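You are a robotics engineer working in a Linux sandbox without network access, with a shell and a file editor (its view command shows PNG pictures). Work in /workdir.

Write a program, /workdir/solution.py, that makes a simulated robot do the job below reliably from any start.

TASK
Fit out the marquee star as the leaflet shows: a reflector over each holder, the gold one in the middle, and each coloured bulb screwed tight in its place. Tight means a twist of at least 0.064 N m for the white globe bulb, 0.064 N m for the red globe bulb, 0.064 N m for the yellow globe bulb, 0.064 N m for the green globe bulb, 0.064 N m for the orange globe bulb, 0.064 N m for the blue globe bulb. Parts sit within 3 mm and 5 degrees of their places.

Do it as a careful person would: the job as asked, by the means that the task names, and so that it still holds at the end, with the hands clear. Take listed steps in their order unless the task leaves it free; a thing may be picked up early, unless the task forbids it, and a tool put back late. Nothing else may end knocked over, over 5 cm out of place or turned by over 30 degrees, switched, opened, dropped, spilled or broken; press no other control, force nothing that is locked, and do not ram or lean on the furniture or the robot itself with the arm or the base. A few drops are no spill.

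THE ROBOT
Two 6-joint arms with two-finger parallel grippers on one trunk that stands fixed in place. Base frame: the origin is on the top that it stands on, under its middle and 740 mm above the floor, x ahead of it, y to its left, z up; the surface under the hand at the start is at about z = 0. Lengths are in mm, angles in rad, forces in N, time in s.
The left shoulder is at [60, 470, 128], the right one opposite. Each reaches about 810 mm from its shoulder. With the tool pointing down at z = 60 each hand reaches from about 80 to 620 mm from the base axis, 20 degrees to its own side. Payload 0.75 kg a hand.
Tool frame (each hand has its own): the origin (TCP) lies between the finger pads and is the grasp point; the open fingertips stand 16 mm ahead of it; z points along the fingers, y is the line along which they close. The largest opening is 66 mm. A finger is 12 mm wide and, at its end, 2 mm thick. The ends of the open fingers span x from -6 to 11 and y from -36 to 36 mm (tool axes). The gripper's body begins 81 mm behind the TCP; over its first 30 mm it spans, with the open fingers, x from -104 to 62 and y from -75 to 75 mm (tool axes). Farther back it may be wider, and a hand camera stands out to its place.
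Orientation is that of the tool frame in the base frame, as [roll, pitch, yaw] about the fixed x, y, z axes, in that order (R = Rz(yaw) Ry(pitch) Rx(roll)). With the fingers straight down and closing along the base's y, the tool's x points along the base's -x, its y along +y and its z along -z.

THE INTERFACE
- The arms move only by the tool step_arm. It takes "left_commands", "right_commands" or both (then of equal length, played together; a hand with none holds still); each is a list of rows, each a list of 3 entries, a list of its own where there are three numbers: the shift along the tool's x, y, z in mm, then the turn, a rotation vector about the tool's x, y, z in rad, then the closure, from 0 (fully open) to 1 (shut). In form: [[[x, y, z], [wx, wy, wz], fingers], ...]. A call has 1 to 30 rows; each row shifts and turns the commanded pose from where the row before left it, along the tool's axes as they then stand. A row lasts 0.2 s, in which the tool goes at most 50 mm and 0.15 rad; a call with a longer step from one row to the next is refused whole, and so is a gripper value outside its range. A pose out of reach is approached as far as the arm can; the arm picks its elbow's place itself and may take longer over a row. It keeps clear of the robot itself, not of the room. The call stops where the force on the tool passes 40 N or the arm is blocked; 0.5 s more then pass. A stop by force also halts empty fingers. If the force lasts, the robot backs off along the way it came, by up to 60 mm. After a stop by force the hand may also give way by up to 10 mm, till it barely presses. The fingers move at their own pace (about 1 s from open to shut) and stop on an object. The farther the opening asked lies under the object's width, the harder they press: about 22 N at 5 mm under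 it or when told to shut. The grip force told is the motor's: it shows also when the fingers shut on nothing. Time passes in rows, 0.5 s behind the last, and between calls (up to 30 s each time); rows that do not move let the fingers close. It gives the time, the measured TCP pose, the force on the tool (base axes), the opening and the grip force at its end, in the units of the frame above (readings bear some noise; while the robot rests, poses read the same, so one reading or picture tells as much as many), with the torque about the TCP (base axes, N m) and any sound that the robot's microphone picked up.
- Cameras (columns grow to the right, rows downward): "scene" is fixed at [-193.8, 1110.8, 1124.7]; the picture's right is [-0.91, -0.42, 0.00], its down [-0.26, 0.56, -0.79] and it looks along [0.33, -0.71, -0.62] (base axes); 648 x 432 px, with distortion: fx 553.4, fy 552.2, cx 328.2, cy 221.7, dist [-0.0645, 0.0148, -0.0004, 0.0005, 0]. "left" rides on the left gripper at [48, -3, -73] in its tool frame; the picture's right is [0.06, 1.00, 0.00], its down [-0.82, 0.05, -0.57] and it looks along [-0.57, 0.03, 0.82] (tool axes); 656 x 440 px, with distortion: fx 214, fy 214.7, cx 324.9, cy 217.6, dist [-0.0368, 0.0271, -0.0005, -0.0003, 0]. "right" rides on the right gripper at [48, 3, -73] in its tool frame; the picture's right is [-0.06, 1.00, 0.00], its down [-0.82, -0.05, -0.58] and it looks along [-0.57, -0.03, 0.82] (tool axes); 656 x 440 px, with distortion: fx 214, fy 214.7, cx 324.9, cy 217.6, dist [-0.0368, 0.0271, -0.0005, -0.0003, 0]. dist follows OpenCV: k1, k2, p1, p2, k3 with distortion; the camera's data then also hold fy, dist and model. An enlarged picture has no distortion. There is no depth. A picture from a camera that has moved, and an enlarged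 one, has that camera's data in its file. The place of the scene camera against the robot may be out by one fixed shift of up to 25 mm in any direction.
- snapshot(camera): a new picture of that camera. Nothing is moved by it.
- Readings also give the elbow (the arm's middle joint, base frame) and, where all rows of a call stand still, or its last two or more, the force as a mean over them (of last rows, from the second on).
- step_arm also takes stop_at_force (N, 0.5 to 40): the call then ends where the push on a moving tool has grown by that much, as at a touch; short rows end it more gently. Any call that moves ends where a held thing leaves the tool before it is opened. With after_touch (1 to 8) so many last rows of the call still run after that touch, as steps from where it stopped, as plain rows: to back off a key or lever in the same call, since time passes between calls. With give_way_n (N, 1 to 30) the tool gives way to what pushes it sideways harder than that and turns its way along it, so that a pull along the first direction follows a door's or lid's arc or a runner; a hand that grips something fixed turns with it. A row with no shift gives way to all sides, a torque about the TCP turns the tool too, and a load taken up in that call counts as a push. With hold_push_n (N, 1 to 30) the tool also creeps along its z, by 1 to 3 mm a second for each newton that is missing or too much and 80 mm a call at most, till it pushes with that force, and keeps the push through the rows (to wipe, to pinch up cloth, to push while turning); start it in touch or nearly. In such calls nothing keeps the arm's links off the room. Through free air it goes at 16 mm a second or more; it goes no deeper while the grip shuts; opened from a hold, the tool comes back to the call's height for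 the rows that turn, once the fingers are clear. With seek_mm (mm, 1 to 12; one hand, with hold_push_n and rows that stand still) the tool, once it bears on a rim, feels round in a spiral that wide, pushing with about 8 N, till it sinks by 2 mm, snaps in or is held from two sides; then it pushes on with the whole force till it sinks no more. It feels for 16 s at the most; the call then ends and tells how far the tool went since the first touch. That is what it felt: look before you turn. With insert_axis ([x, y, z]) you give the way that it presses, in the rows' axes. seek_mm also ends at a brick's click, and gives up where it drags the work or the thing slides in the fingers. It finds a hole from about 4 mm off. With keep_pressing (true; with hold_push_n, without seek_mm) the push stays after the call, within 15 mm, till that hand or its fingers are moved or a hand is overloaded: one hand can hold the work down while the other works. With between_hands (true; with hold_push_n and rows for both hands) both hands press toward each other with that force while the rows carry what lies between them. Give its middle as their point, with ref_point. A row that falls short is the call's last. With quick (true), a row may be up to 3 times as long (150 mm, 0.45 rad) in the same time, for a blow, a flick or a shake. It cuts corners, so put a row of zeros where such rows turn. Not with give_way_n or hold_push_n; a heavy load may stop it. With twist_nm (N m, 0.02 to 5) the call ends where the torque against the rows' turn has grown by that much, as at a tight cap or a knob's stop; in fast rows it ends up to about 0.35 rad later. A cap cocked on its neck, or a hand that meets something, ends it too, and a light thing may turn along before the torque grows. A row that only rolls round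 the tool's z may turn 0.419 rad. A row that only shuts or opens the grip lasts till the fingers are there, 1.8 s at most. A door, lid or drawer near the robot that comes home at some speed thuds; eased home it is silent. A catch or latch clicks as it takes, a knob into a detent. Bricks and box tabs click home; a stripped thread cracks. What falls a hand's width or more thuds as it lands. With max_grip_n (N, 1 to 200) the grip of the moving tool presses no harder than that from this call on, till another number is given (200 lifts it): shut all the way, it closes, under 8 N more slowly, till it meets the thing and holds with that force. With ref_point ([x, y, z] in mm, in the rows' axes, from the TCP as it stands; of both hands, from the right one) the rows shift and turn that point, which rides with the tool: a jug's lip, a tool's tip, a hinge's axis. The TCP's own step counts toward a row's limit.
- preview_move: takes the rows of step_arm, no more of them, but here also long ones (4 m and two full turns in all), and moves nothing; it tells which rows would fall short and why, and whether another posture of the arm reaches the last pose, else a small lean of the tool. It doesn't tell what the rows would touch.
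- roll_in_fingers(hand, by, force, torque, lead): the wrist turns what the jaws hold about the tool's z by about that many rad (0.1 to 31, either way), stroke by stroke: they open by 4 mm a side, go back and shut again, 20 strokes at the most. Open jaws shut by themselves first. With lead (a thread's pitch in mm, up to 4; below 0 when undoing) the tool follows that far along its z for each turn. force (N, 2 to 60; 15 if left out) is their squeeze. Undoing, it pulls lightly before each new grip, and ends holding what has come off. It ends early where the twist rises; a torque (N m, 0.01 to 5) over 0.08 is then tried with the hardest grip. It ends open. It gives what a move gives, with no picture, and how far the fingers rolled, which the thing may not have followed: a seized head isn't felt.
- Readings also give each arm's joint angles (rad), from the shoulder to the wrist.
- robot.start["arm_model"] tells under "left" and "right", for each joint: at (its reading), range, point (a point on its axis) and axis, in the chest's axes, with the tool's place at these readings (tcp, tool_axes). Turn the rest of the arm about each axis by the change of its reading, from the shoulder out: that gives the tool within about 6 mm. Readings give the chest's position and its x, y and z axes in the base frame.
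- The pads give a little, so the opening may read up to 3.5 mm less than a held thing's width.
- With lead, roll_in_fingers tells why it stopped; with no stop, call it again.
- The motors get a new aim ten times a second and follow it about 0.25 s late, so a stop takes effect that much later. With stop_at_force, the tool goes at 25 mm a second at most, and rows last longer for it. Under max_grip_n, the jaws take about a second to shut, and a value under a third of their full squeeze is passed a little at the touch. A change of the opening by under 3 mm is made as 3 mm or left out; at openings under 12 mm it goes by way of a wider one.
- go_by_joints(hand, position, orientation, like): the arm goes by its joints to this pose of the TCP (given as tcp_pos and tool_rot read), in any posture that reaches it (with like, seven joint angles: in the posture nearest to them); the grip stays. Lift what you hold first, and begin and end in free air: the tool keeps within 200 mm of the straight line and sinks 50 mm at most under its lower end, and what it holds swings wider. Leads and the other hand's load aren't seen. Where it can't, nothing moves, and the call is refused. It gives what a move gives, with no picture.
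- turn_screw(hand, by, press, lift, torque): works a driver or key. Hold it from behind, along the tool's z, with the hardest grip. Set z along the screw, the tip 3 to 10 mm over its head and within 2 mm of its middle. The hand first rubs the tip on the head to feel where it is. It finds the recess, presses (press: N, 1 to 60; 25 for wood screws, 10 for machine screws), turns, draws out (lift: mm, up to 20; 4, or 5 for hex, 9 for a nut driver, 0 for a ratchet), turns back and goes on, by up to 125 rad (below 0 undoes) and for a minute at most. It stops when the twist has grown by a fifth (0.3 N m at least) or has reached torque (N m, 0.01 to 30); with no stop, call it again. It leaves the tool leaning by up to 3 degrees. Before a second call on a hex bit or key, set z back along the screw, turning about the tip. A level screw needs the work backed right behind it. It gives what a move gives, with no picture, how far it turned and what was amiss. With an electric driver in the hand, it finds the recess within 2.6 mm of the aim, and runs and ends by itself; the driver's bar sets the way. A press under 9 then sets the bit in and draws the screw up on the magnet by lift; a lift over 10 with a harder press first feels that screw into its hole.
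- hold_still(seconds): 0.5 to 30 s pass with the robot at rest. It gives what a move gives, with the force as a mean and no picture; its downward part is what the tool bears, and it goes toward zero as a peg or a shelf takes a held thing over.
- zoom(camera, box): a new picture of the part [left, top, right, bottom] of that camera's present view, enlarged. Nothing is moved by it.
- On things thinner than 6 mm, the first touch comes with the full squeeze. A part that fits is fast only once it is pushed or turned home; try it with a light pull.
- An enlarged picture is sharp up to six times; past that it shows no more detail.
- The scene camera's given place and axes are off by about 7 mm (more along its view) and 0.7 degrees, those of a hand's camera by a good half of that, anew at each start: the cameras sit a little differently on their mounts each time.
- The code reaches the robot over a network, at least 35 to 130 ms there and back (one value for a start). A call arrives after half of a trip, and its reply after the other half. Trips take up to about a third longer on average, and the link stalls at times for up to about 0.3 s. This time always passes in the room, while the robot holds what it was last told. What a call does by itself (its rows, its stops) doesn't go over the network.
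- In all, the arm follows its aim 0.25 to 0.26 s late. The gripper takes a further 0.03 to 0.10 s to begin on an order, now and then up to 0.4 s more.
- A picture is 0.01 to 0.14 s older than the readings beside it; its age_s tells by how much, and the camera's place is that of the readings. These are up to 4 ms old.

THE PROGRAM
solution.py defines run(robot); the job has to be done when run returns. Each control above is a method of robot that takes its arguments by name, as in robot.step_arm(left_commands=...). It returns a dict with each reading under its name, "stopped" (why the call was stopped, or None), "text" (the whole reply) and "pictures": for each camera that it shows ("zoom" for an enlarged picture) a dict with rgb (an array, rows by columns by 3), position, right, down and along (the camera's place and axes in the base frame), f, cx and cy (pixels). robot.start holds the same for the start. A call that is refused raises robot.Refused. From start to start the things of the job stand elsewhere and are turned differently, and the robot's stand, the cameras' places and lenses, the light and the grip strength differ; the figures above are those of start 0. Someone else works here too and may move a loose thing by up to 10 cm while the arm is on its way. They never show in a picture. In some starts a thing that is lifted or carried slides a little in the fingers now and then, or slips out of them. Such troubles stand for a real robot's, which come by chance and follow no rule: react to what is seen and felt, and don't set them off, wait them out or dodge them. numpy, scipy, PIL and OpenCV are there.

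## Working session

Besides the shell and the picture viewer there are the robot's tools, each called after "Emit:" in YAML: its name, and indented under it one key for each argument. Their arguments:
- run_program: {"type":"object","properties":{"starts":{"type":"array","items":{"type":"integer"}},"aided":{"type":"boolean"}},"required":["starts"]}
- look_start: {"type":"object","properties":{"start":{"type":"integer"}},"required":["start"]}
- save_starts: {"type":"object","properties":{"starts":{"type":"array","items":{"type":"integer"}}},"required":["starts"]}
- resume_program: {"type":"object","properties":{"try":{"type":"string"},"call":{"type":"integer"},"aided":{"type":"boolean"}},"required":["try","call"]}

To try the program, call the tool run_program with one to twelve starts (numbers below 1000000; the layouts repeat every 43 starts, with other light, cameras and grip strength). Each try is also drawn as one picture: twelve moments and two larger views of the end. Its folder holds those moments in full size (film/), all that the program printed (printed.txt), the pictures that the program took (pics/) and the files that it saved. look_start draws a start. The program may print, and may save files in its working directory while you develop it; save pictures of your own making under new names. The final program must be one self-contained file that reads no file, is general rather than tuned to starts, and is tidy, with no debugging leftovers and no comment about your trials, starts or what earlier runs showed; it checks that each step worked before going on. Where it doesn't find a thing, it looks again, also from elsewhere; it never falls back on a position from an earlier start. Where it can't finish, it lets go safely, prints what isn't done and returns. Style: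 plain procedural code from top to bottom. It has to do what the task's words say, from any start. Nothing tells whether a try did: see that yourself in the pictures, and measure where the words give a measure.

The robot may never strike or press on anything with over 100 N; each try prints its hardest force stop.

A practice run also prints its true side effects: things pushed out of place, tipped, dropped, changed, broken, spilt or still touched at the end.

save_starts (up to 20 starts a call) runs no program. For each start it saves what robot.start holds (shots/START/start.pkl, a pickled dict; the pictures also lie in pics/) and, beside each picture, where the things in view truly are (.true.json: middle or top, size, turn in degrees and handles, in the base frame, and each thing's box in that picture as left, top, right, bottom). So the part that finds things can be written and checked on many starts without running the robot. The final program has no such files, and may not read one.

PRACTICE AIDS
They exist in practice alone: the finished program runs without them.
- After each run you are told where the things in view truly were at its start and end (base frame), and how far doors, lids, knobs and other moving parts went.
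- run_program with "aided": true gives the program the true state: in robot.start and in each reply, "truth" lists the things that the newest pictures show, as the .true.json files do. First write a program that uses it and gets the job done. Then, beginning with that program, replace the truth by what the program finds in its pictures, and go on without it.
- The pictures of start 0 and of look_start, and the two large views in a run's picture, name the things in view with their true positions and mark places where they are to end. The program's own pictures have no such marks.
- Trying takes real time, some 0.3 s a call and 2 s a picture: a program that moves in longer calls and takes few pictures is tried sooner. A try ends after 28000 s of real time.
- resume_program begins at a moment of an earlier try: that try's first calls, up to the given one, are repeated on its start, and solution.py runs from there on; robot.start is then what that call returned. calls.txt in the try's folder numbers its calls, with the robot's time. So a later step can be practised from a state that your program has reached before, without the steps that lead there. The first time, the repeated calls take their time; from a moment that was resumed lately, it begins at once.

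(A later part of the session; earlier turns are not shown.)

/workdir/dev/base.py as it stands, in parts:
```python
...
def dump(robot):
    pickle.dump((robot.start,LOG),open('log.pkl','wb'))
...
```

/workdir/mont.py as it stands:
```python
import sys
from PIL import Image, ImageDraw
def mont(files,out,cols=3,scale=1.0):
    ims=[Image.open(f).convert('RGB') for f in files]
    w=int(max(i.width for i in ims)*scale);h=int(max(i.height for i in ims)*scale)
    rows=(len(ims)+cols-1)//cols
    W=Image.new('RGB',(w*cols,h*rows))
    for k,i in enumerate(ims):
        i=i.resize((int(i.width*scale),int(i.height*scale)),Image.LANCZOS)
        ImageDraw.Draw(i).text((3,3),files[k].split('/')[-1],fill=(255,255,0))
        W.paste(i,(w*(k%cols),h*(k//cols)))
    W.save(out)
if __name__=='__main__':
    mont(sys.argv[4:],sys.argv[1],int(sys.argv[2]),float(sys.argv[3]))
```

```bash
cd /workdir; d=$(ls -d runs/*start8 | tail -1); cat $d/out.txt; python3 mont.py pics/m.png 3 1 $(ls $d/pics/0*zoom.png)
```

```text
right [300, -440, 90] 0 0 [-0.6  0.8 -4.8] 2.1 [0.129, -0.244, 0.0, 2.334, 0.0, 1.073, 0.129] None
right [400, -440, 90] 0 0 [-4.7  0.6 -3.9] 3.5 [0.091, 0.044, 0.0, 2.011, 0.0, 1.096, 0.093] None
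right [360, -275, 110] 20 35 [ 0.6 -2.2 -9.2] 5.3 [0.677, -0.188, 0.0, 2.344, -0.431, 0.473, 0.67] None
right [350, -370, 80] 0 0 [-4.1 -0.5 -4.2] 7.0 [0.339, -0.04, 0.0, 2.154, -0.005, 1.037, 0.339] None
right [400, -300, 220] 0 -10 [-1.4 -2.7 -5.8] 8.9 [0.422, 0.178, 0.0, 1.4, 0.068, 1.737, 0.433] None
left [365, 273, 70] -20 0 [ -2.1   0.4 -12.5] 11.0 [0.574, 0.18, 0.0, 1.934, 0.002, 1.066, 0.225] None
left [270, 273, 60] -20 45 [-0.7 -0.4 -5.9] 13.9 [1.089, -0.246, 0.0, 2.721, 1.665, -0.494, -1.101] None
left [350, 200, 200] -20 0 [-2.7  0.  -5.6] 17.3 [0.752, 0.131, 0.0, 1.518, 0.003, 1.508, 0.396] None
0.25 49.9 25.0
0.42 37.9 26.2
0.7 19.9 27.3
1.0 0.0 28.5
0 66.0 30.2
35.45030236244202
```

View /workdir/pics/m.png

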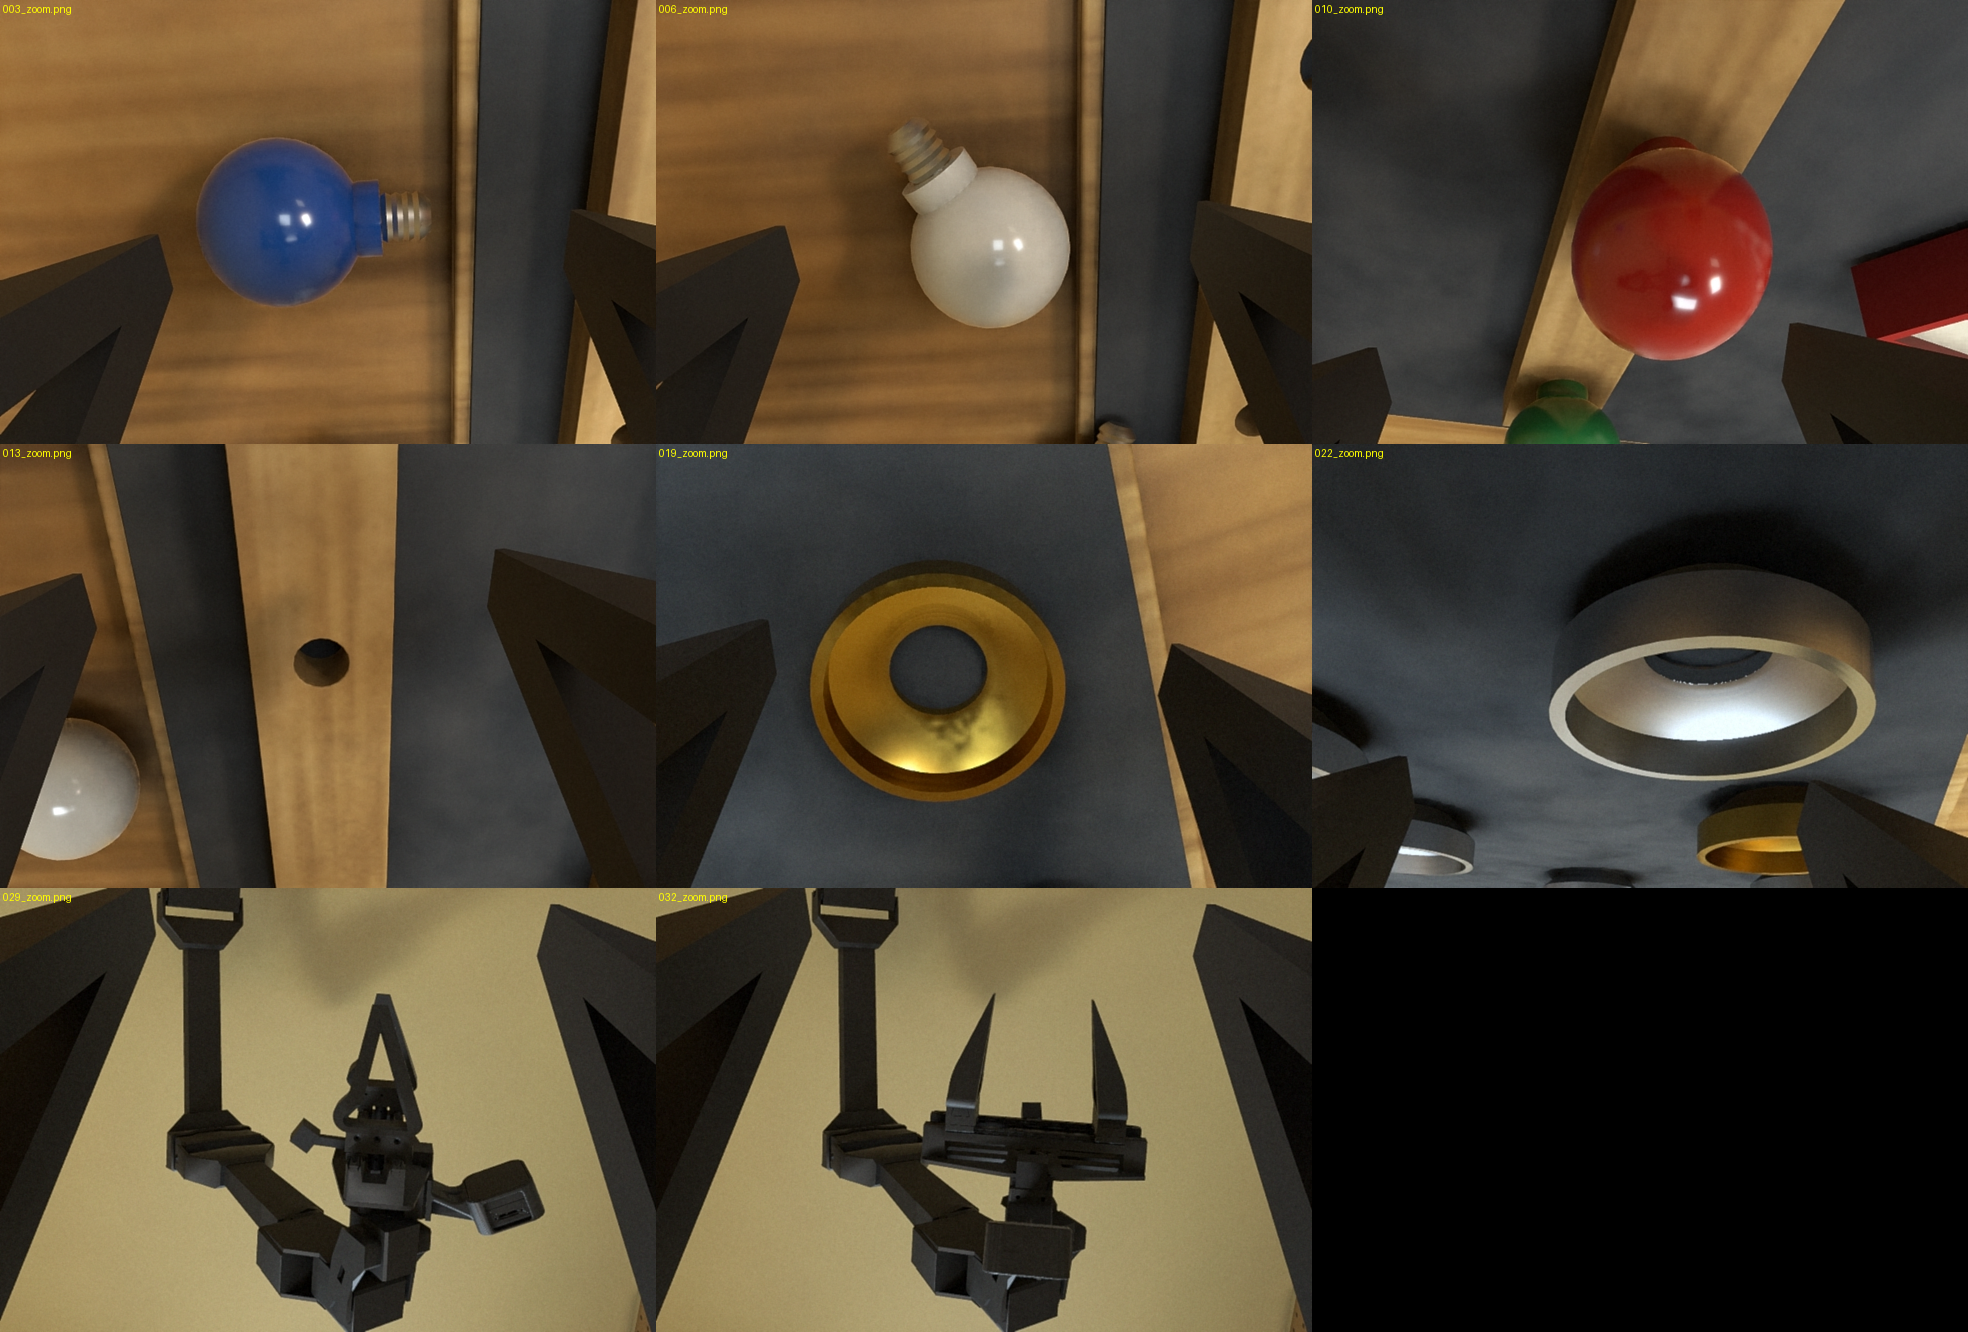

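```bash
cd /workdir; cat > dev/cal.py <<'E'
import pickle,numpy as np,cv2,sys,glob
from scipy.spatial.transform import Rotation as Rot
from scipy.optimize import least_squares
from scipy import ndimage as ni
np.set_printoptions(precision=2,suppress=True,linewidth=200)
def cam_of(p):
    R=np.stack([p['right'],p['down'],p['along']],1);U,_,V=np.linalg.svd(R)
    return dict(R=U@V,t=np.array(p['position'],float),fx=p['f'],fy=p.get('fy',p['f']),cx=p['cx'],cy=p['cy'],k=np.array(p.get('dist',np.zeros(5))),rgb=p['rgb'])
def proj(c,P,R=None,t=None):
    R=c['R'] if R is None else R;t=c['t'] if t is None else t
    d=(P-t)@R;z=np.maximum(d[...,2],1e-3);x=d[...,0]/z;y=d[...,1]/z;r2=np.minimum(x*x+y*y,9);k=c['k'];s=1+k[0]*r2+k[1]*r2*r2
    return np.stack([c['fx']*(x*s+2*k[2]*x*y+k[3]*(r2+2*x*x))+c['cx'],c['fy']*(y*s+k[2]*(r2+2*y*y)+2*k[3]*x*y)+c['cy']],-1)
def samp(img,uv):
    uv=uv.astype(np.float32);sh=uv.shape[:-1]
    if img.ndim==2: return ni.map_coordinates(img,[uv[...,1].ravel(),uv[...,0].ravel()],order=1,mode='nearest').reshape(sh)
    return np.stack([samp(img[...,i],uv) for i in range(img.shape[2])],-1)
def pics(run):
    s,L=pickle.load(open(run+'/log.pkl','rb'));out=[]
    for i,e in enumerate(L):
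        if e[0]=='pic':
            r=e[4];c=cam_of(list(r['pictures'].values())[0]);c['hand']=e[1];c['r']=r;c['zoom']=e[2]
            c['last']=[x for x in L[:i] if x[0]!='pic' and x[1]==e[1]][-1:] ;out.append(c)
    return s,out
def star_poly(c0,Rt,Rn,z,yaw=0):
    a=np.radians(np.arange(10)*36)+yaw;r=np.where(np.arange(10)%2==0,Rt,Rn)
    return np.stack([c0[0]+r*np.cos(a),c0[1]+r*np.sin(a),np.full(10,z)],1)
def draw(im,c,P,col,R=None,t=None,s=1):
    R_=c['R'] if R is None else R;t_=c['t'] if t is None else t
    P=P[((P-t_)@R_)[:,2]>5]
    for u in proj(c,P,R,t):
        if abs(u).max()<3000: cv2.circle(im,(int((u[0]+.5)*s*16-8),int((u[1]+.5)*s*16-8)),8,col,-1,cv2.LINE_AA,4)
def dense(V,n=12,m=0.0):
    f=np.linspace(m,1-m,n)[None,:,None];return (V[:,None]*(1-f)+np.roll(V,-1,0)[:,None]*f).reshape(-1,3)
def grid(ims,cols,out,scale=1):
    h=max(i.shape[0] for i in ims);w=max(i.shape[1] for i in ims);rows=-(-len(ims)//cols)
    W=np.zeros((h*rows,w*cols,3),np.uint8)
    for k,i in enumerate(ims): W[h*(k//cols):h*(k//cols)+i.shape[0],w*(k%cols):w*(k%cols)+i.shape[1]]=i
    cv2.imwrite(out,cv2.resize(W,None,fx=scale,fy=scale,interpolation=cv2.INTER_AREA)[...,::-1])
E
cat > t1.py <<'E'
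sys=__import__('sys');sys.path.insert(0,'dev')
from cal import *
s,P=pics('runs/006_start8')
print(P[0]['r'].keys())
ims=[]
for c in [P[i] for i in (0,1,7,8,13,14,17,24,25)]:
    im=c['rgb'].copy()
    draw(im,c,dense(star_poly((352,-47),153,70,38),20),(0,255,0))
    a=np.radians(np.arange(5)*72);H=np.stack([352+82*np.cos(a),-47+82*np.sin(a),np.full(5,52)],1);H=np.vstack([H,[352,-47,52]])
    draw(im,c,H,(0,255,255))
    draw(im,c,dense(np.array([[214,-417,11],[534,-417,11],[534,323,11],[214,323,11.]]),60),(255,0,255))
    ims.append(im)
grid(ims,3,'pics/m.png')
E
python3 t1.py
```

```text
dict_keys(['stopped', 'text', 'taken', 'pictures'])
```

View /workdir/pics/m.png

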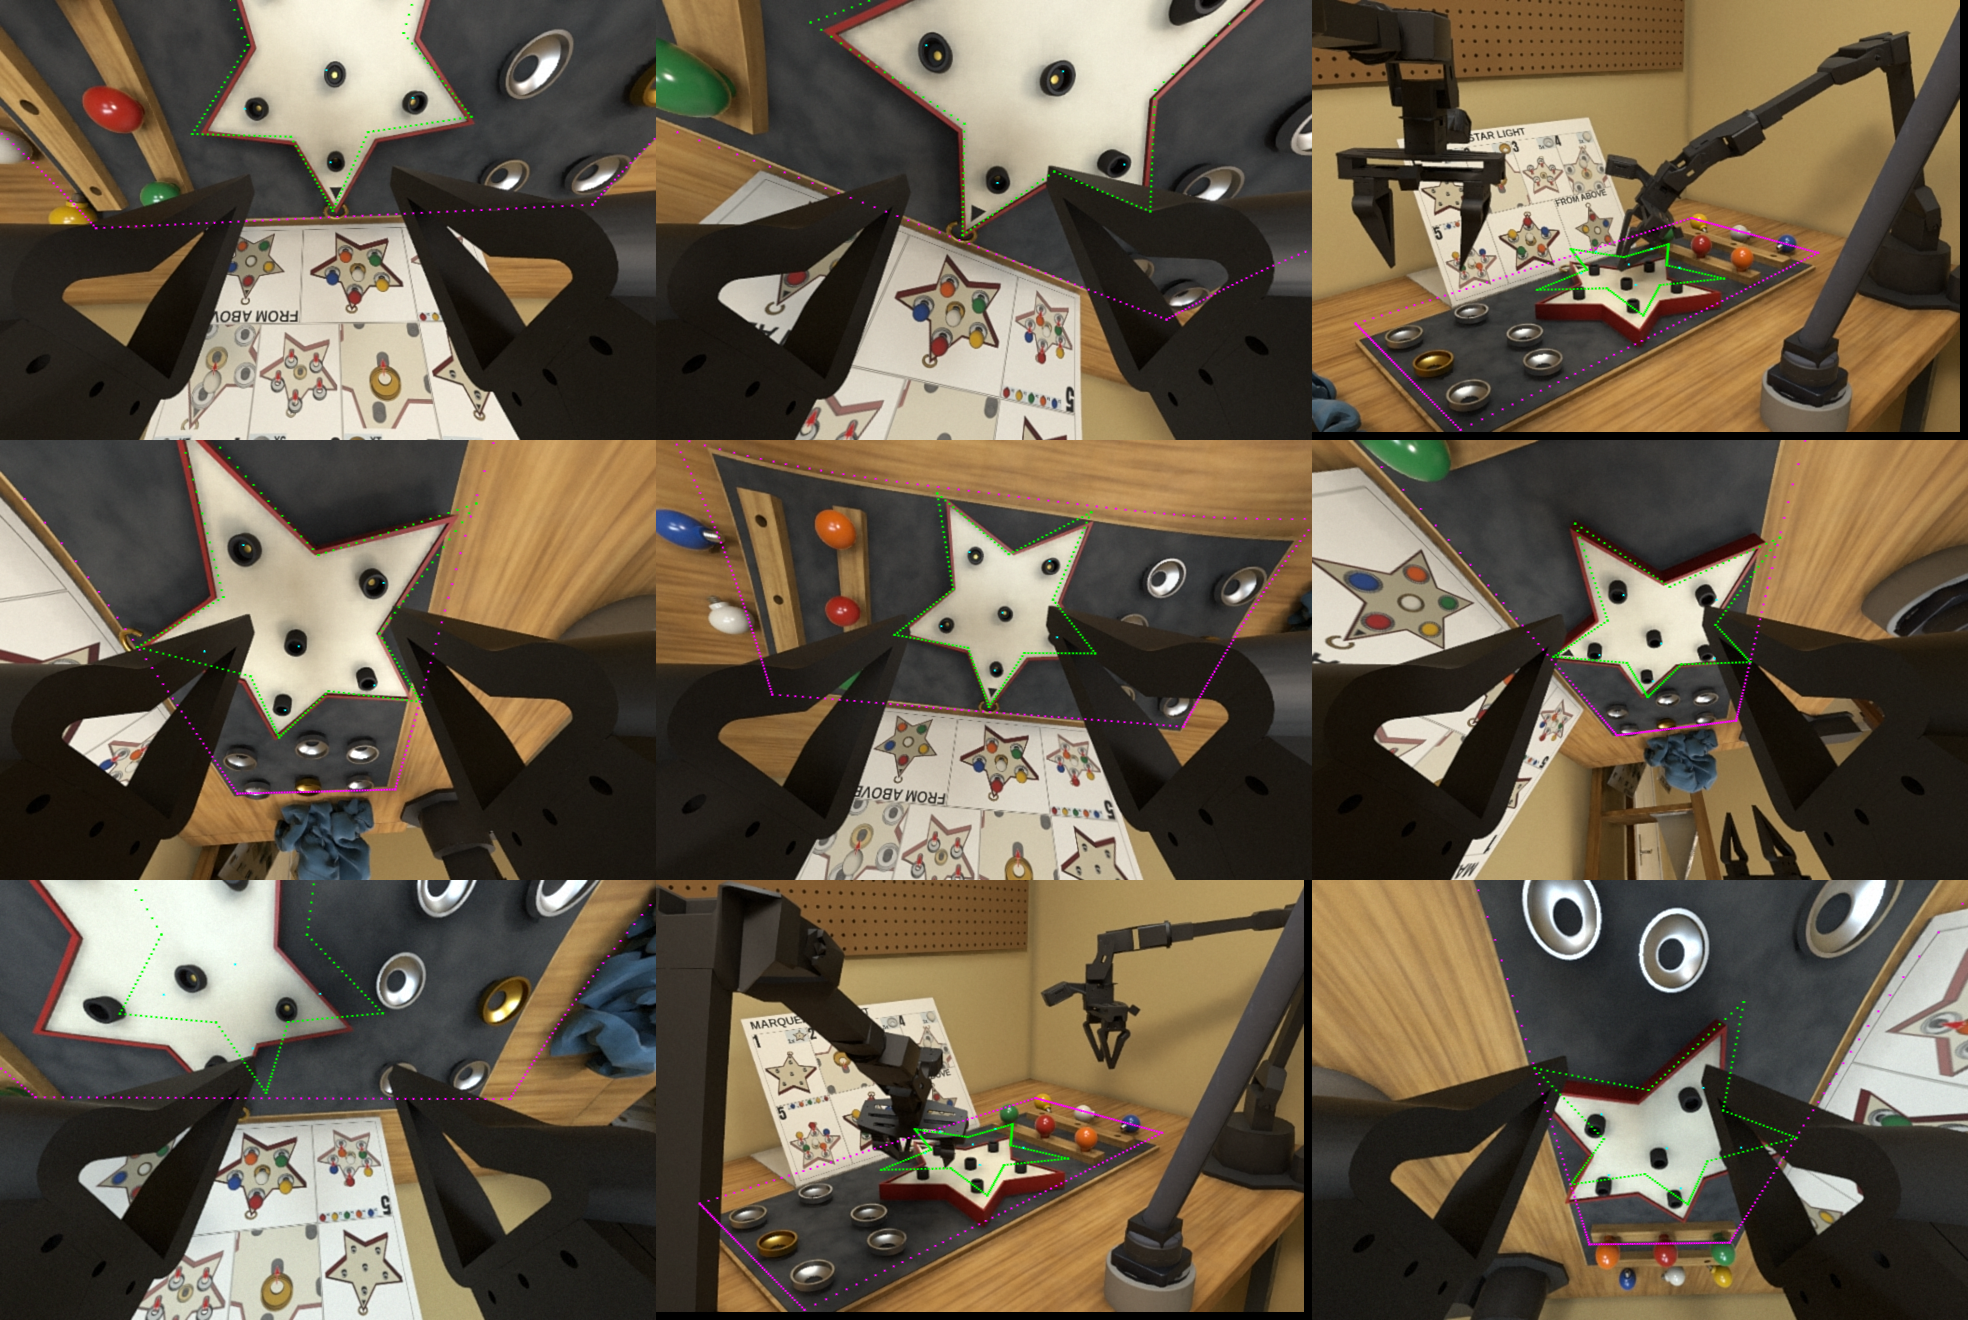

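```bash
cd /workdir; cat >> dev/cal.py <<'E'
def rays(c,uv):
    x0=(uv[...,0]-c['cx'])/c['fx'];y0=(uv[...,1]-c['cy'])/c['fy'];k=c['k'];x=x0.copy();y=y0.copy()
    if np.any(k):
      for i in range(25):
        r2=x*x+y*y;s=1+k[0]*r2+k[1]*r2*r2
        x,y=(x+(x0-2*k[2]*x*y-k[3]*(r2+2*x*x))/s)/2,(y+(y0-k[2]*(r2+2*y*y)-2*k[3]*x*y)/s)/2
    d=np.stack([x,y,np.ones_like(x)],-1);return d/np.linalg.norm(d,axis=-1,keepdims=True)
def edgels(g,thr,sig=0.9):
    g=g.astype(np.float32)
    gx=ni.gaussian_filter(g,sig,order=(0,1));gy=ni.gaussian_filter(g,sig,order=(1,0));m=np.hypot(gx,gy)
    v,u=np.nonzero(m[3:-3,3:-3]>thr);v+=3;u+=3
    n=np.stack([gx[v,u],gy[v,u]],1)/m[v,u,None];uv=np.stack([u,v],1).astype(float)
    a=samp(m,uv-n);b=m[v,u];c=samp(m,uv+n);ok=(b>a)&(b>=c)
    uv=uv[ok]+n[ok]*(0.5*(a-c)/(a-2*b+c-1e-6))[ok,None]
    return uv,n[ok]
def hit(o,d,z):
    return o[:2]+d[:,:2]*((z-o[2])/np.minimum(d[:,2],-0.02))[:,None]
def star_d(o,d,G):
    c=np.array(G['c']);Rt,Rn=G['Rt'],G['Rn']
    q=hit(o,d,G['zf'])-c;q2=hit(o,d,G['zr'])-c
    e=np.array([Rn*np.cos(np.pi/5)-Rt,Rn*np.sin(np.pi/5)]);L=np.linalg.norm(e);e/=L
    out=[]
    for p in(q,q2):
        r=np.hypot(*p.T);a=np.abs((np.arctan2(p[:,1],p[:,0])+np.pi/5)%(2*np.pi/5)-np.pi/5)
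        x=r*np.cos(a)-Rt;y=r*np.sin(a)
        s=x*e[0]+y*e[1];n=x*e[1]-y*e[0]
        out.append(np.sign(n)*np.hypot(n,s-np.clip(s,0,L)))
    return np.maximum(*out)
def cyl_d(o,d,C,r,z0,z1):
    a=hit(o,d,z0)[:,None];b=hit(o,d,z1)[:,None];e=b-a
    s=np.clip(((C-a)*e).sum(-1)/((e*e).sum(-1)+1e-9),0,1)
    return np.linalg.norm(a+s[...,None]*e-C,axis=-1).min(1)-r
def holders(G):
    a=np.radians(np.arange(5)*72);return np.vstack([np.stack([np.cos(a),np.sin(a)],1)*G['Rh'],[0,0]])+G['c']
def hold_d(o,d,G): return cyl_d(o,d,holders(G),G['rh'],G['zf'],G['zt'])
def mat_d(o,d,G):
    q=np.abs(hit(o,d,11.)-G['bc'])-G['bh'];return q.max(1)
def feats(c):
    im=c['rgb'].astype(np.float32);w=2.0 if c['fx']<300 else 3.5
    uv,n=edgels(im[...,1],9 if c['fx']<300 else 6)
    hi=samp(im,uv+w*n*1.2)+1;lo=samp(im,uv-w*n)+1
    white=(hi.min(1)>0.55*hi.max(1))&(hi[:,1]>80)
    red=(lo[:,0]>1.6*lo[:,1])&(lo[:,1]<1.6*lo[:,2])&(lo[:,0]>35)
    black=(lo.max(1)<55)&(lo[:,0]<1.35*lo[:,1])
    F=[(uv[m],n[m],f) for m,f in((white&red,star_d),(white&black,hold_d))]
    uv,n=edgels(im[...,0],9 if c['fx']<300 else 6)
    hi=samp(im,uv+w*n*.8)+1;lo=samp(im,uv-w*n)+1
    m=(hi[:,0]>1.45*hi[:,2])&(hi[:,0]<1.6*hi[:,1])&(lo[:,0]<1.2*lo[:,2])&(lo[:,1]>30)
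    F.append((uv[m],n[m],mat_d))
    return [dict(uv=uv,r0=rays(c,uv),r1=rays(c,uv+n),f=f) for uv,n,f in F]
def moved(c,x):
    return Rot.from_rotvec(np.radians(x[3:6])).as_matrix()@c['R'],c['t']+x[:3]
E
cat > t2.py <<'E'
sys=__import__('sys');sys.path.insert(0,'dev')
from cal import *
G=dict(c=np.array([352.,-47]),Rt=141,Rn=65,zf=35,zr=38,Rh=82,rh=9.5,zt=52,bc=np.array([374,-47.]),bh=np.array([156,366.]))
def fit(c,G,x0,scales,use):
    x=x0.copy();F=c['F']
    for sc in scales:
        R,t=moved(c,x);sel=[]
        for f in [F[i] for i in use]:
            d=f['f'](t,f['r0']@R.T,G);g=np.abs(f['f'](t,f['r1']@R.T,G)-d)
            rng=(t[2]-35)/np.maximum(-(f['r0']@R.T)[:,2],.02)/c['fx']
            g=np.maximum(g,rng*.7) if sc<3 else rng
            m=(np.abs(d/g)<sc*4)&((f['r0']@R.T)[:,2]<-.15);sel.append((f,m,g))
        def res(x):
            R,t=moved(c,x)
            return np.concatenate([f['f'](t,f['r0'][m]@R.T,G)/g[m]/sc for f,m,g in sel]+[x[:3]/30,x[3:]/5])
        o=least_squares(res,x,loss='cauchy',x_scale=[3,3,3,1,1,1],max_nfev=15);x=o.x
    return x,sel,sum(m.sum() for f,m,g in sel)
if __name__=='__main__':
  ALL=[]
  for run in ['runs/006_start8','runs/006_start2','runs/007_start8']:
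    s,P=pics(run)
    for i,c in enumerate(P):
        if c['hand']=='scene' or c['zoom'] or (run[5:8]=='007' and i not in(8,13)): continue
        c['F']=feats(c);best=None
        for x0 in ([0,0,0,0,0,0],[0,30,0,0,0,0],[0,-30,0,0,0,0],[25,0,0,0,0,0],[-25,0,0,0,0,0]):
            x,sel,n=fit(c,G,np.array(x0,float),[15,6,3],[0])
            if best is None or n>best[0]: best=n,x
        x,sel,n=fit(c,G,best[1],[4,2,1],[0,1,2]);c['x']=x;c['run']=run
        print(run[5:],i,c['hand'],x,[m.sum() for f,m,g in sel]);ALL.append(c)
  pickle.dump(ALL,open('all.pkl','wb'))
  ims=[]
  for c in ALL[:28:3][:9]:
    im=c['rgb'].copy();R,t=moved(c,c['x'])
    for f,col in zip(c['F'],[(255,255,0),(0,255,255),(255,0,255)]):
        for u in f['uv']: im[int(u[1]+.5),int(u[0]+.5)]=col
    draw(im,c,dense(star_poly(G['c'],G['Rt'],G['Rn'],36),10),(0,255,0),R,t)
    ims.append(im)
  grid(ims,3,'pics/m.png')
E
time python3 t2.py | cut -c1-150 | sed 's/np.int64//g' | head -32
```

```text
006_start8 0 right [-25.34 -13.52 -20.96   1.41  -5.46   1.45] [(653), (86), (164)]
006_start8 1 right [ 61.76   6.16 -31.44  -3.09  25.97   4.53] [(530), (155), (14)]
006_start8 2 right [ 47.24  34.13 -19.   -15.02  19.32  -3.08] [(723), (82), (32)]
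006_start8 5 right [ 5.44 -6.31 -0.27  0.26  2.97  0.81] [(650), (369), (214)]
006_start8 6 right [ 8.97 -0.69 -2.64 -0.93  3.15  1.12] [(465), (275), (101)]
006_start8 8 right [17.81  7.32 -1.4  -2.33  6.9   1.51] [(720), (254), (252)]
006_start8 9 right [17.13  4.09 -2.87 -1.56  6.83  1.03] [(455), (333), (495)]
006_start8 10 right [19.89  1.   -2.17 -0.76  6.63  0.66] [(581), (213), (295)]
006_start8 11 right [ 40.27 -11.76 -16.46   1.8   12.97  -1.37] [(526), (56), (259)]
006_start8 12 right [-6.36  6.56 -2.09 -0.63 -1.15  0.13] [(718), (203), (375)]
006_start8 13 right [ 78.72  -8.91 -31.78   1.03  16.01   0.99] [(550), (150), (553)]
006_start8 14 right [-9.4   7.8   7.9  -1.91  0.54 -0.62] [(502), (324), (558)]
006_start8 15 right [16.85 -1.77 16.11 -1.79  5.63  0.13] [(366), (387), (341)]
006_start8 16 right [ 8.   -4.35 -6.93  1.41  3.39  1.66] [(636), (148), (203)]
006_start8 17 left [ -2.72 -17.94 -34.33  10.84   2.02   1.98] [(601), (153), (352)]
006_start8 18 left [-14.78 -10.94  -5.75   4.54  -5.26   1.78] [(597), (183), (497)]
006_start8 19 left [-5.61 -4.75 -5.44  4.44 -3.66  0.7 ] [(894), (191), (458)]
006_start8 22 left [ 15.07  -0.32 -12.82   1.48   2.25  -2.77] [(909), (213), (85)]
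006_start8 23 left [  8.48  -5.09 -12.     3.27   0.42  -2.55] [(1052), (183), (6)]
006_start8 25 left [ 8.41  5.    6.84  4.21 -0.3  -0.46] [(306), (368), (678)]
006_start8 26 left [ 13.63 -10.52   1.56   6.62   0.5   -2.12] [(489), (203), (522)]
006_start8 27 left [-0.92  0.13 -0.96  4.02 -1.4  -0.35] [(111), (307), (618)]
006_start8 28 left [  25.09  -17.35 -162.1    -0.     -0.      0.  ] [(241), (0), (0)]
006_start8 29 left [ 3.43  2.48  7.82  3.91 -0.59  0.04] [(293), (234), (814)]
006_start8 30 left [-1.4   1.96  0.06  4.27 -0.37  1.05] [(268), (235), (972)]
006_start8 31 left [ 5.62  4.89  3.88  3.95  0.65 -0.86] [(362), (250), (634)]
006_start8 32 left [11.49  1.63  7.46  4.44  0.75 -0.23] [(447), (254), (549)]
006_start8 33 left [  3.35  -4.25 -12.71   3.4    0.3   -1.68] [(876), (234), (17)]
006_start2 0 right [-15.14  -5.05 -21.51   3.01  -3.68  -3.11] [(654), (75), (0)]
006_start2 1 right [  1.97  10.26 -11.67  -0.91   1.44  -3.44] [(677), (115), (6)]
006_start2 2 right [ 34.17  37.35 -17.09 -15.2   12.89 -10.26] [(429), (167), (3)]
006_start2 5 right [ 7.27  1.54 -7.43  3.5   3.15 -3.42] [(436), (241), (9)]
real	0m21.932s
user	0m23.702s
sys	0m0.344s
```

View /workdir/pics/m.png

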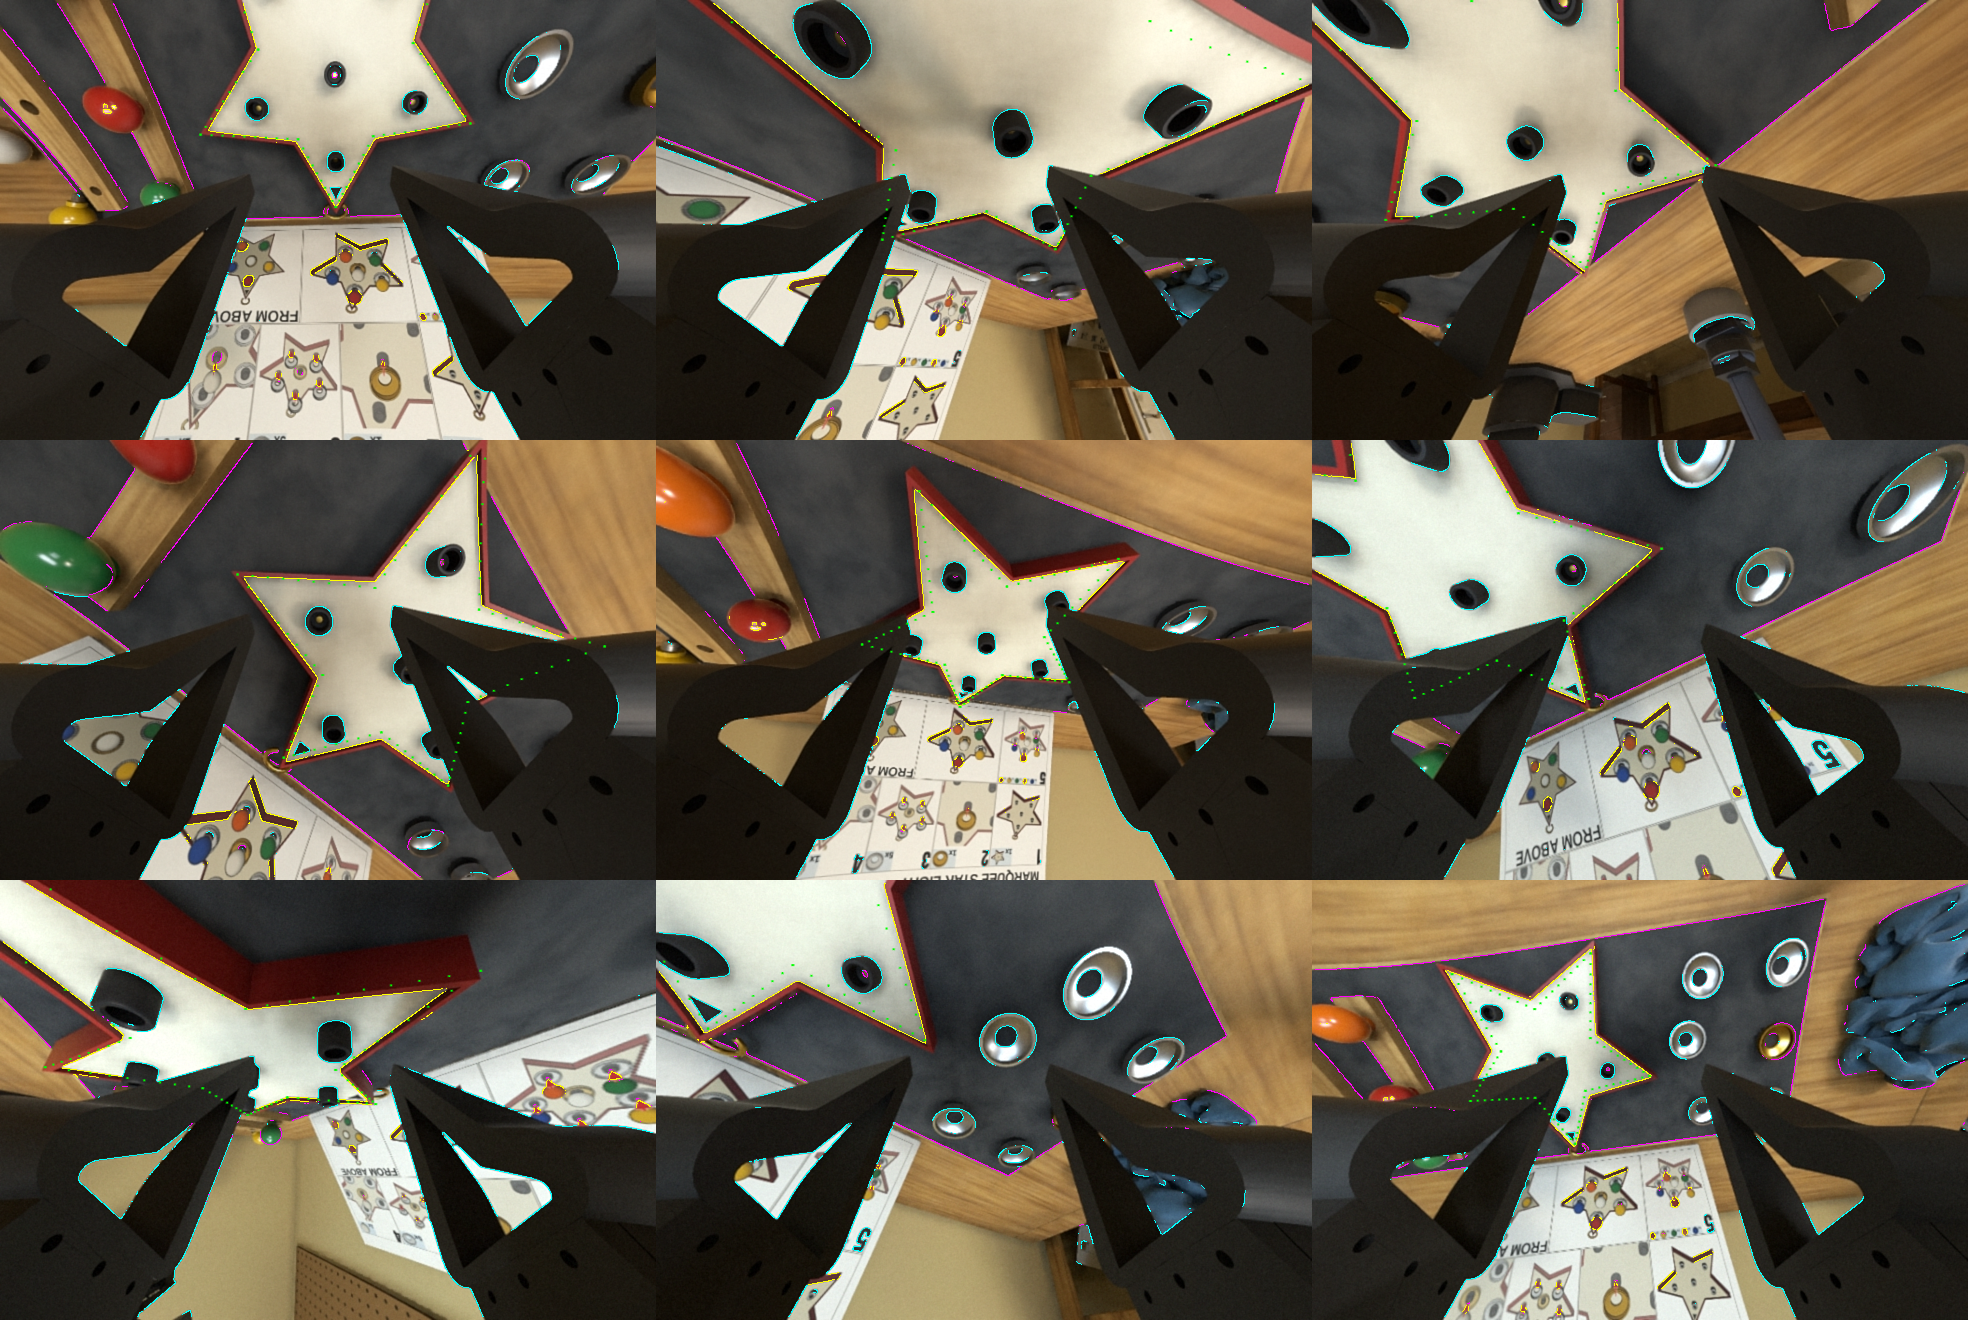

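```bash
cd /workdir; cat > t3.py <<'E'
sys=__import__('sys');sys.path.insert(0,'dev')
from cal import *
from t2 import fit,G
from scipy.sparse import lil_matrix
ALL=[]
for run in ['runs/006_start8','runs/006_start2','runs/007_start8']:
    s,P=pics(run)
    for i,c in enumerate(P):
        if c['hand']=='scene' or (c['zoom'] and run[5:8]=='007') or (run[5:8]=='007' and i not in(8,13)): continue
        c['F']=feats(c);c['run']=run;c['i']=i;ALL.append(c)
def select(c,G,sc,use):
    R,t=moved(c,c['x']);sel=[]
    for f in [c['F'][i] for i in use]:
        d=f['f'](t,f['r0']@R.T,G);g=np.abs(f['f'](t,f['r1']@R.T,G)-d)
        rng=(t[2]-35)/np.maximum(-(f['r0']@R.T)[:,2],.02)/c['fx']
        g=np.maximum(g,rng*.7) if sc<3 else rng
        m=(np.abs(d/g)<sc*4)&((f['r0']@R.T)[:,2]<-.15);sel.append((f,m,g))
    return sel
def setg(G,names,v):
    G=dict(G)
    for n,x in zip(names,v):
        if n[-1] in'01': G[n[:-1]]=G[n[:-1]].copy();G[n[:-1]][int(n[-1])]=x
        else: G[n]=x
    return G
def ba(C,G,names,scales,use):
    v=np.array([G[n[:-1]][int(n[-1])] if n[-1] in '01' else G[n] for n in names],float)
    for sc in scales:
      S=[select(c,G,sc,use) for c in C]
      for it in range(3):
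        H=np.zeros((len(v),len(v)));b=np.zeros(len(v));keep=[]
        for c,sel in zip(C,S):
            def res(x,v):
                R,t=moved(c,x);g_=setg(G,names,v)
                return np.concatenate([f['f'](t,f['r0'][m]@R.T,g_)/g[m]/sc for f,m,g in sel])
            r=res(c['x'],v);w=1/(1+r*r)
            A=np.stack([(res(c['x']+e*1e-3,v)-r)/1e-3 for e in np.eye(6)],1);B=np.stack([(res(c['x'],v+e*1e-3)-r)/1e-3 for e in np.eye(len(v))],1)
            P=np.diag([1/100]*3+[1/16]*3);Haa=np.linalg.inv(A.T@(A*w[:,None])+P);Hab=A.T@(B*w[:,None]);ga=A.T@(r*w)+P@c['x']
            H+=B.T@(B*w[:,None])-Hab.T@Haa@Hab;b+=B.T@(r*w)-Hab.T@Haa@ga;keep.append((Haa,Hab,ga));c['rms']=np.median(np.abs(r))*sc*1.48
        dv=-np.linalg.solve(H+np.eye(len(v))*.01,b);v=v+dv
        for c,(Haa,Hab,ga) in zip(C,keep): c['x']=c['x']-Haa@(ga+Hab@dv)
      G=setg(G,names,v);print(sc,dict(zip(names,v.round(2).tolist())),np.median([c['rms'] for c in C]).round(3))
    return G
G.update(Rt=139,Rn=69)
C=[c for c in ALL if c['run']=='runs/006_start8' and c['i'] in(0,1,8,9,10,13,14,15)]
for c in C:c['x']=np.zeros(6)
G=ba(C,G,['Rn','Rt','Rh','c0'],[10,6,4,2],[0,1])
G=ba(C,G,['Rn','Rt','Rh','c0','zf','zr','rh','bh0','bh1'],[3,2,1,.5],[0,1,2])
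for c in ALL:
    best=None
    for x0 in ([0,0,0,0,0,0],[0,30,0,0,0,0],[0,-30,0,0,0,0],[25,0,0,0,0,0],[-25,0,0,0,0,0]):
        x,sel,n=fit(c,G,np.array(x0,float),[15,6,3,1.5] if not c['zoom'] else [40,15,5,2],[0,1])
        if best is None or n>best[0]: best=n,x
    c['x'],sel,n=fit(c,G,best[1],[2,1],[0,1,2])
C=[c for c in ALL if np.abs(c['x'][:3]).max()<25]
G=ba(C,G,['Rn','Rt','Rh','c0','c1','zf','zr','zt','rh','bh1'],[1,.5,.3],[0,1,2])
for c in ALL[:40]: print(c['run'][5:],c['i'],c['hand'],c['x'],round(c.get('rms',9),2),[int(m.sum()) for f,m,g in select(c,G,.3,[0,1,2])])
pickle.dump((ALL,G),open('all.pkl','wb'))
E
time python3 t3.py | cut -c1-190
```

```text
10 {'Rn': 65.69, 'Rt': 130.15, 'Rh': 72.85, 'c0': 342.48} 0.721
6 {'Rn': 71.1, 'Rt': 140.5, 'Rh': 78.41, 'c0': 345.81} 0.393
4 {'Rn': 73.58, 'Rt': 145.34, 'Rh': 81.02, 'c0': 347.3} 0.32
2 {'Rn': 74.7, 'Rt': 147.33, 'Rh': 82.19, 'c0': 347.73} 0.277
3 {'Rn': 68.85, 'Rt': 136.0, 'Rh': 75.89, 'c0': 353.06, 'zf': 37.36, 'zr': 40.61, 'rh': 8.91, 'bh0': 145.38, 'bh1': 342.18} 0.278
2 {'Rn': 72.16, 'Rt': 142.34, 'Rh': 79.65, 'c0': 352.33, 'zf': 37.36, 'zr': 40.77, 'rh': 9.45, 'bh0': 151.49, 'bh1': 356.97} 0.217
1 {'Rn': 74.7, 'Rt': 147.27, 'Rh': 82.52, 'c0': 351.94, 'zf': 37.25, 'zr': 40.78, 'rh': 9.84, 'bh0': 156.11, 'bh1': 368.39} 0.157
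0.5 {'Rn': 75.41, 'Rt': 148.65, 'Rh': 83.32, 'c0': 351.84, 'zf': 37.19, 'zr': 40.81, 'rh': 9.94, 'bh0': 157.37, 'bh1': 371.47} 0.144
1 {'Rn': 75.42, 'Rt': 148.84, 'Rh': 83.34, 'c0': 351.85, 'c1': -47.07, 'zf': 37.06, 'zr': 40.98, 'zt': 52.04, 'rh': 10.03, 'bh1': 371.45} 0.158
0.5 {'Rn': 75.45, 'Rt': 148.86, 'Rh': 83.39, 'c0': 351.86, 'c1': -47.09, 'zf': 37.01, 'zr': 40.92, 'zt': 51.99, 'rh': 10.03, 'bh1': 371.45} 0.153
0.3 {'Rn': 75.46, 'Rt': 148.86, 'Rh': 83.41, 'c0': 351.86, 'c1': -47.09, 'zf': 36.98, 'zr': 40.88, 'zt': 51.94, 'rh': 10.02, 'bh1': 371.44} 0.149
006_start8 0 right [ 4.53 -5.47 12.15 -0.55  2.12  1.18] 0.15 [655, 203, 299]
006_start8 1 right [ 4.95 -3.34 11.82 -0.29  2.31  0.73] 0.15 [714, 425, 400]
006_start8 2 right [ 4.11 -2.96 11.17 -0.51  2.35  0.52] 0.15 [947, 566, 560]
006_start8 3 right [ 3.84 -4.73 10.85  0.06  2.09  0.53] 0.4 [265, 615, 0]
006_start8 4 right [ 5.   -3.55 11.07 -0.42  2.47  0.66] 0.26 [750, 661, 68]
006_start8 5 right [ 2.5  -4.77  9.55 -0.79  2.02  0.28] 0.16 [703, 692, 487]
006_start8 6 right [ 2.42 -5.94  6.84 -1.06  1.71 -0.17] 0.16 [512, 609, 161]
006_start8 8 right [ 2.52 -4.96 11.   -0.59  2.36  0.5 ] 0.14 [964, 398, 592]
006_start8 9 right [ 2.6  -6.02  9.27 -0.87  2.33  0.48] 0.15 [649, 570, 532]
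006_start8 10 right [ 5.11 -3.99 10.93 -0.54  2.09  0.52] 0.15 [678, 383, 574]
006_start8 11 right [ 5.28 -4.97  9.78 -0.72  2.21  0.37] 0.15 [630, 240, 528]
006_start8 12 right [ 4.93 -2.66 11.69 -0.24  2.53  0.5 ] 0.13 [976, 353, 573]
006_start8 13 right [ 6.35 -4.89 14.57 -0.45  1.94  1.47] 0.13 [628, 256, 985]
006_start8 14 right [ 1.76 -6.45 10.29 -0.06  2.22  0.86] 0.18 [624, 318, 590]
006_start8 15 right [ 1.69 -4.93 10.65 -1.15  1.74  0.12] 0.14 [668, 382, 371]
006_start8 16 right [ 2.02 -5.07  7.71 -0.68  1.91  0.58] 0.15 [645, 570, 380]
006_start8 17 left [ -4.79   5.34 -15.99   6.99   1.86   1.42] 0.13 [594, 304, 374]
006_start8 18 left [ 0.73  5.46  8.51  3.2  -0.95  0.5 ] 0.15 [668, 406, 495]
006_start8 19 left [ 2.93  8.05  6.31  3.75 -0.59 -0.22] 0.15 [1104, 372, 596]
006_start8 20 left [ 1.76 10.51  5.04  2.75 -1.02 -0.42] 0.09 [547, 93, 0]
006_start8 21 left [ 46.05  42.74 -80.91 -27.17   4.38 -12.67] 9 [509, 34, 0]
006_start8 22 left [ 2.47 10.19  2.2   3.52 -0.38 -1.08] 0.15 [1076, 439, 283]
006_start8 23 left [ 1.01 10.11 -2.41  3.34 -0.11 -1.83] 0.15 [1069, 467, 135]
006_start8 25 left [ 7.13  8.73  8.34  4.   -0.45 -0.39] 0.21 [557, 364, 656]
006_start8 26 left [ 9.88  5.6   7.32  4.41 -0.78 -0.59] 0.13 [617, 420, 522]
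006_start8 27 left [-0.56  2.3   1.66  3.96 -1.2  -0.44] 0.12 [522, 307, 618]
006_start8 28 left [ -10.26  -16.26 -162.91    7.33   -1.48    1.16] 9 [0, 12, 0]
006_start8 29 left [ 3.53  6.38  9.53  3.92 -0.53  0.04] 0.16 [615, 202, 811]
006_start8 30 left [-1.78  3.22  3.61  4.42 -0.36  1.01] 0.17 [648, 227, 961]
006_start8 31 left [ 5.29 11.01  5.75  3.83  0.63 -0.9 ] 0.24 [413, 250, 619]
006_start8 32 left [ 0.94  8.93  2.58  3.19 -1.99 -0.33] 0.15 [582, 244, 669]
006_start8 33 left [ 1.6   9.73 -1.59  3.41  0.2  -2.16] 0.16 [939, 579, 234]
006_start2 0 right [ 5.03 -2.55 10.36  2.22  1.29 -3.4 ] 0.13 [655, 204, 0]
006_start2 1 right [ 4.09 -1.04  5.63  1.74  1.03 -4.07] 0.15 [692, 374, 0]
006_start2 2 right [ 2.93 -0.01  4.41  1.77  1.14 -4.56] 0.13 [536, 601, 13]
006_start2 3 right [ 1.68  2.68  4.01  0.67  0.6  -4.91] 0.3 [177, 398, 0]
006_start2 4 right [ 40.9  -25.63 -65.75  25.82   3.58   9.42] 9 [542, 86, 0]
006_start2 5 right [ 2.2  -0.2   5.11  2.46  2.07 -4.91] 0.15 [469, 625, 40]
006_start2 6 right [ 2.73 -1.93  5.35  3.16  2.74 -4.74] 0.22 [304, 483, 98]
006_start2 8 right [ 0.01  0.3   3.5   1.97  1.27 -4.66] 0.13 [1069, 431, 0]
real	0m55.113s
user	1m5.846s
sys	0m0.295s
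```

```bash
cd /workdir; cat > t4.py <<'E'
sys=__import__('sys');sys.path.insert(0,'dev')
from cal import *
s,P=pics('runs/007_start8')
ims=[]
for c in P[-5:]:
    ims.append(cv2.resize(np.clip(c['rgb'][150:420,150:500].astype(float)*2,0,255).astype(np.uint8),None,fx=1.8,fy=1.8,interpolation=cv2.INTER_CUBIC))
ims.append(cv2.resize(np.max([c['rgb'] for c in pics('runs/006_start8')[1] if c['hand']=='right' and not c['zoom']],0)[150:420,150:500],None,fx=1.8,fy=1.8))
grid(ims,3,'pics/m.png')
E
python3 t4.py
```

```text
(no output)
```

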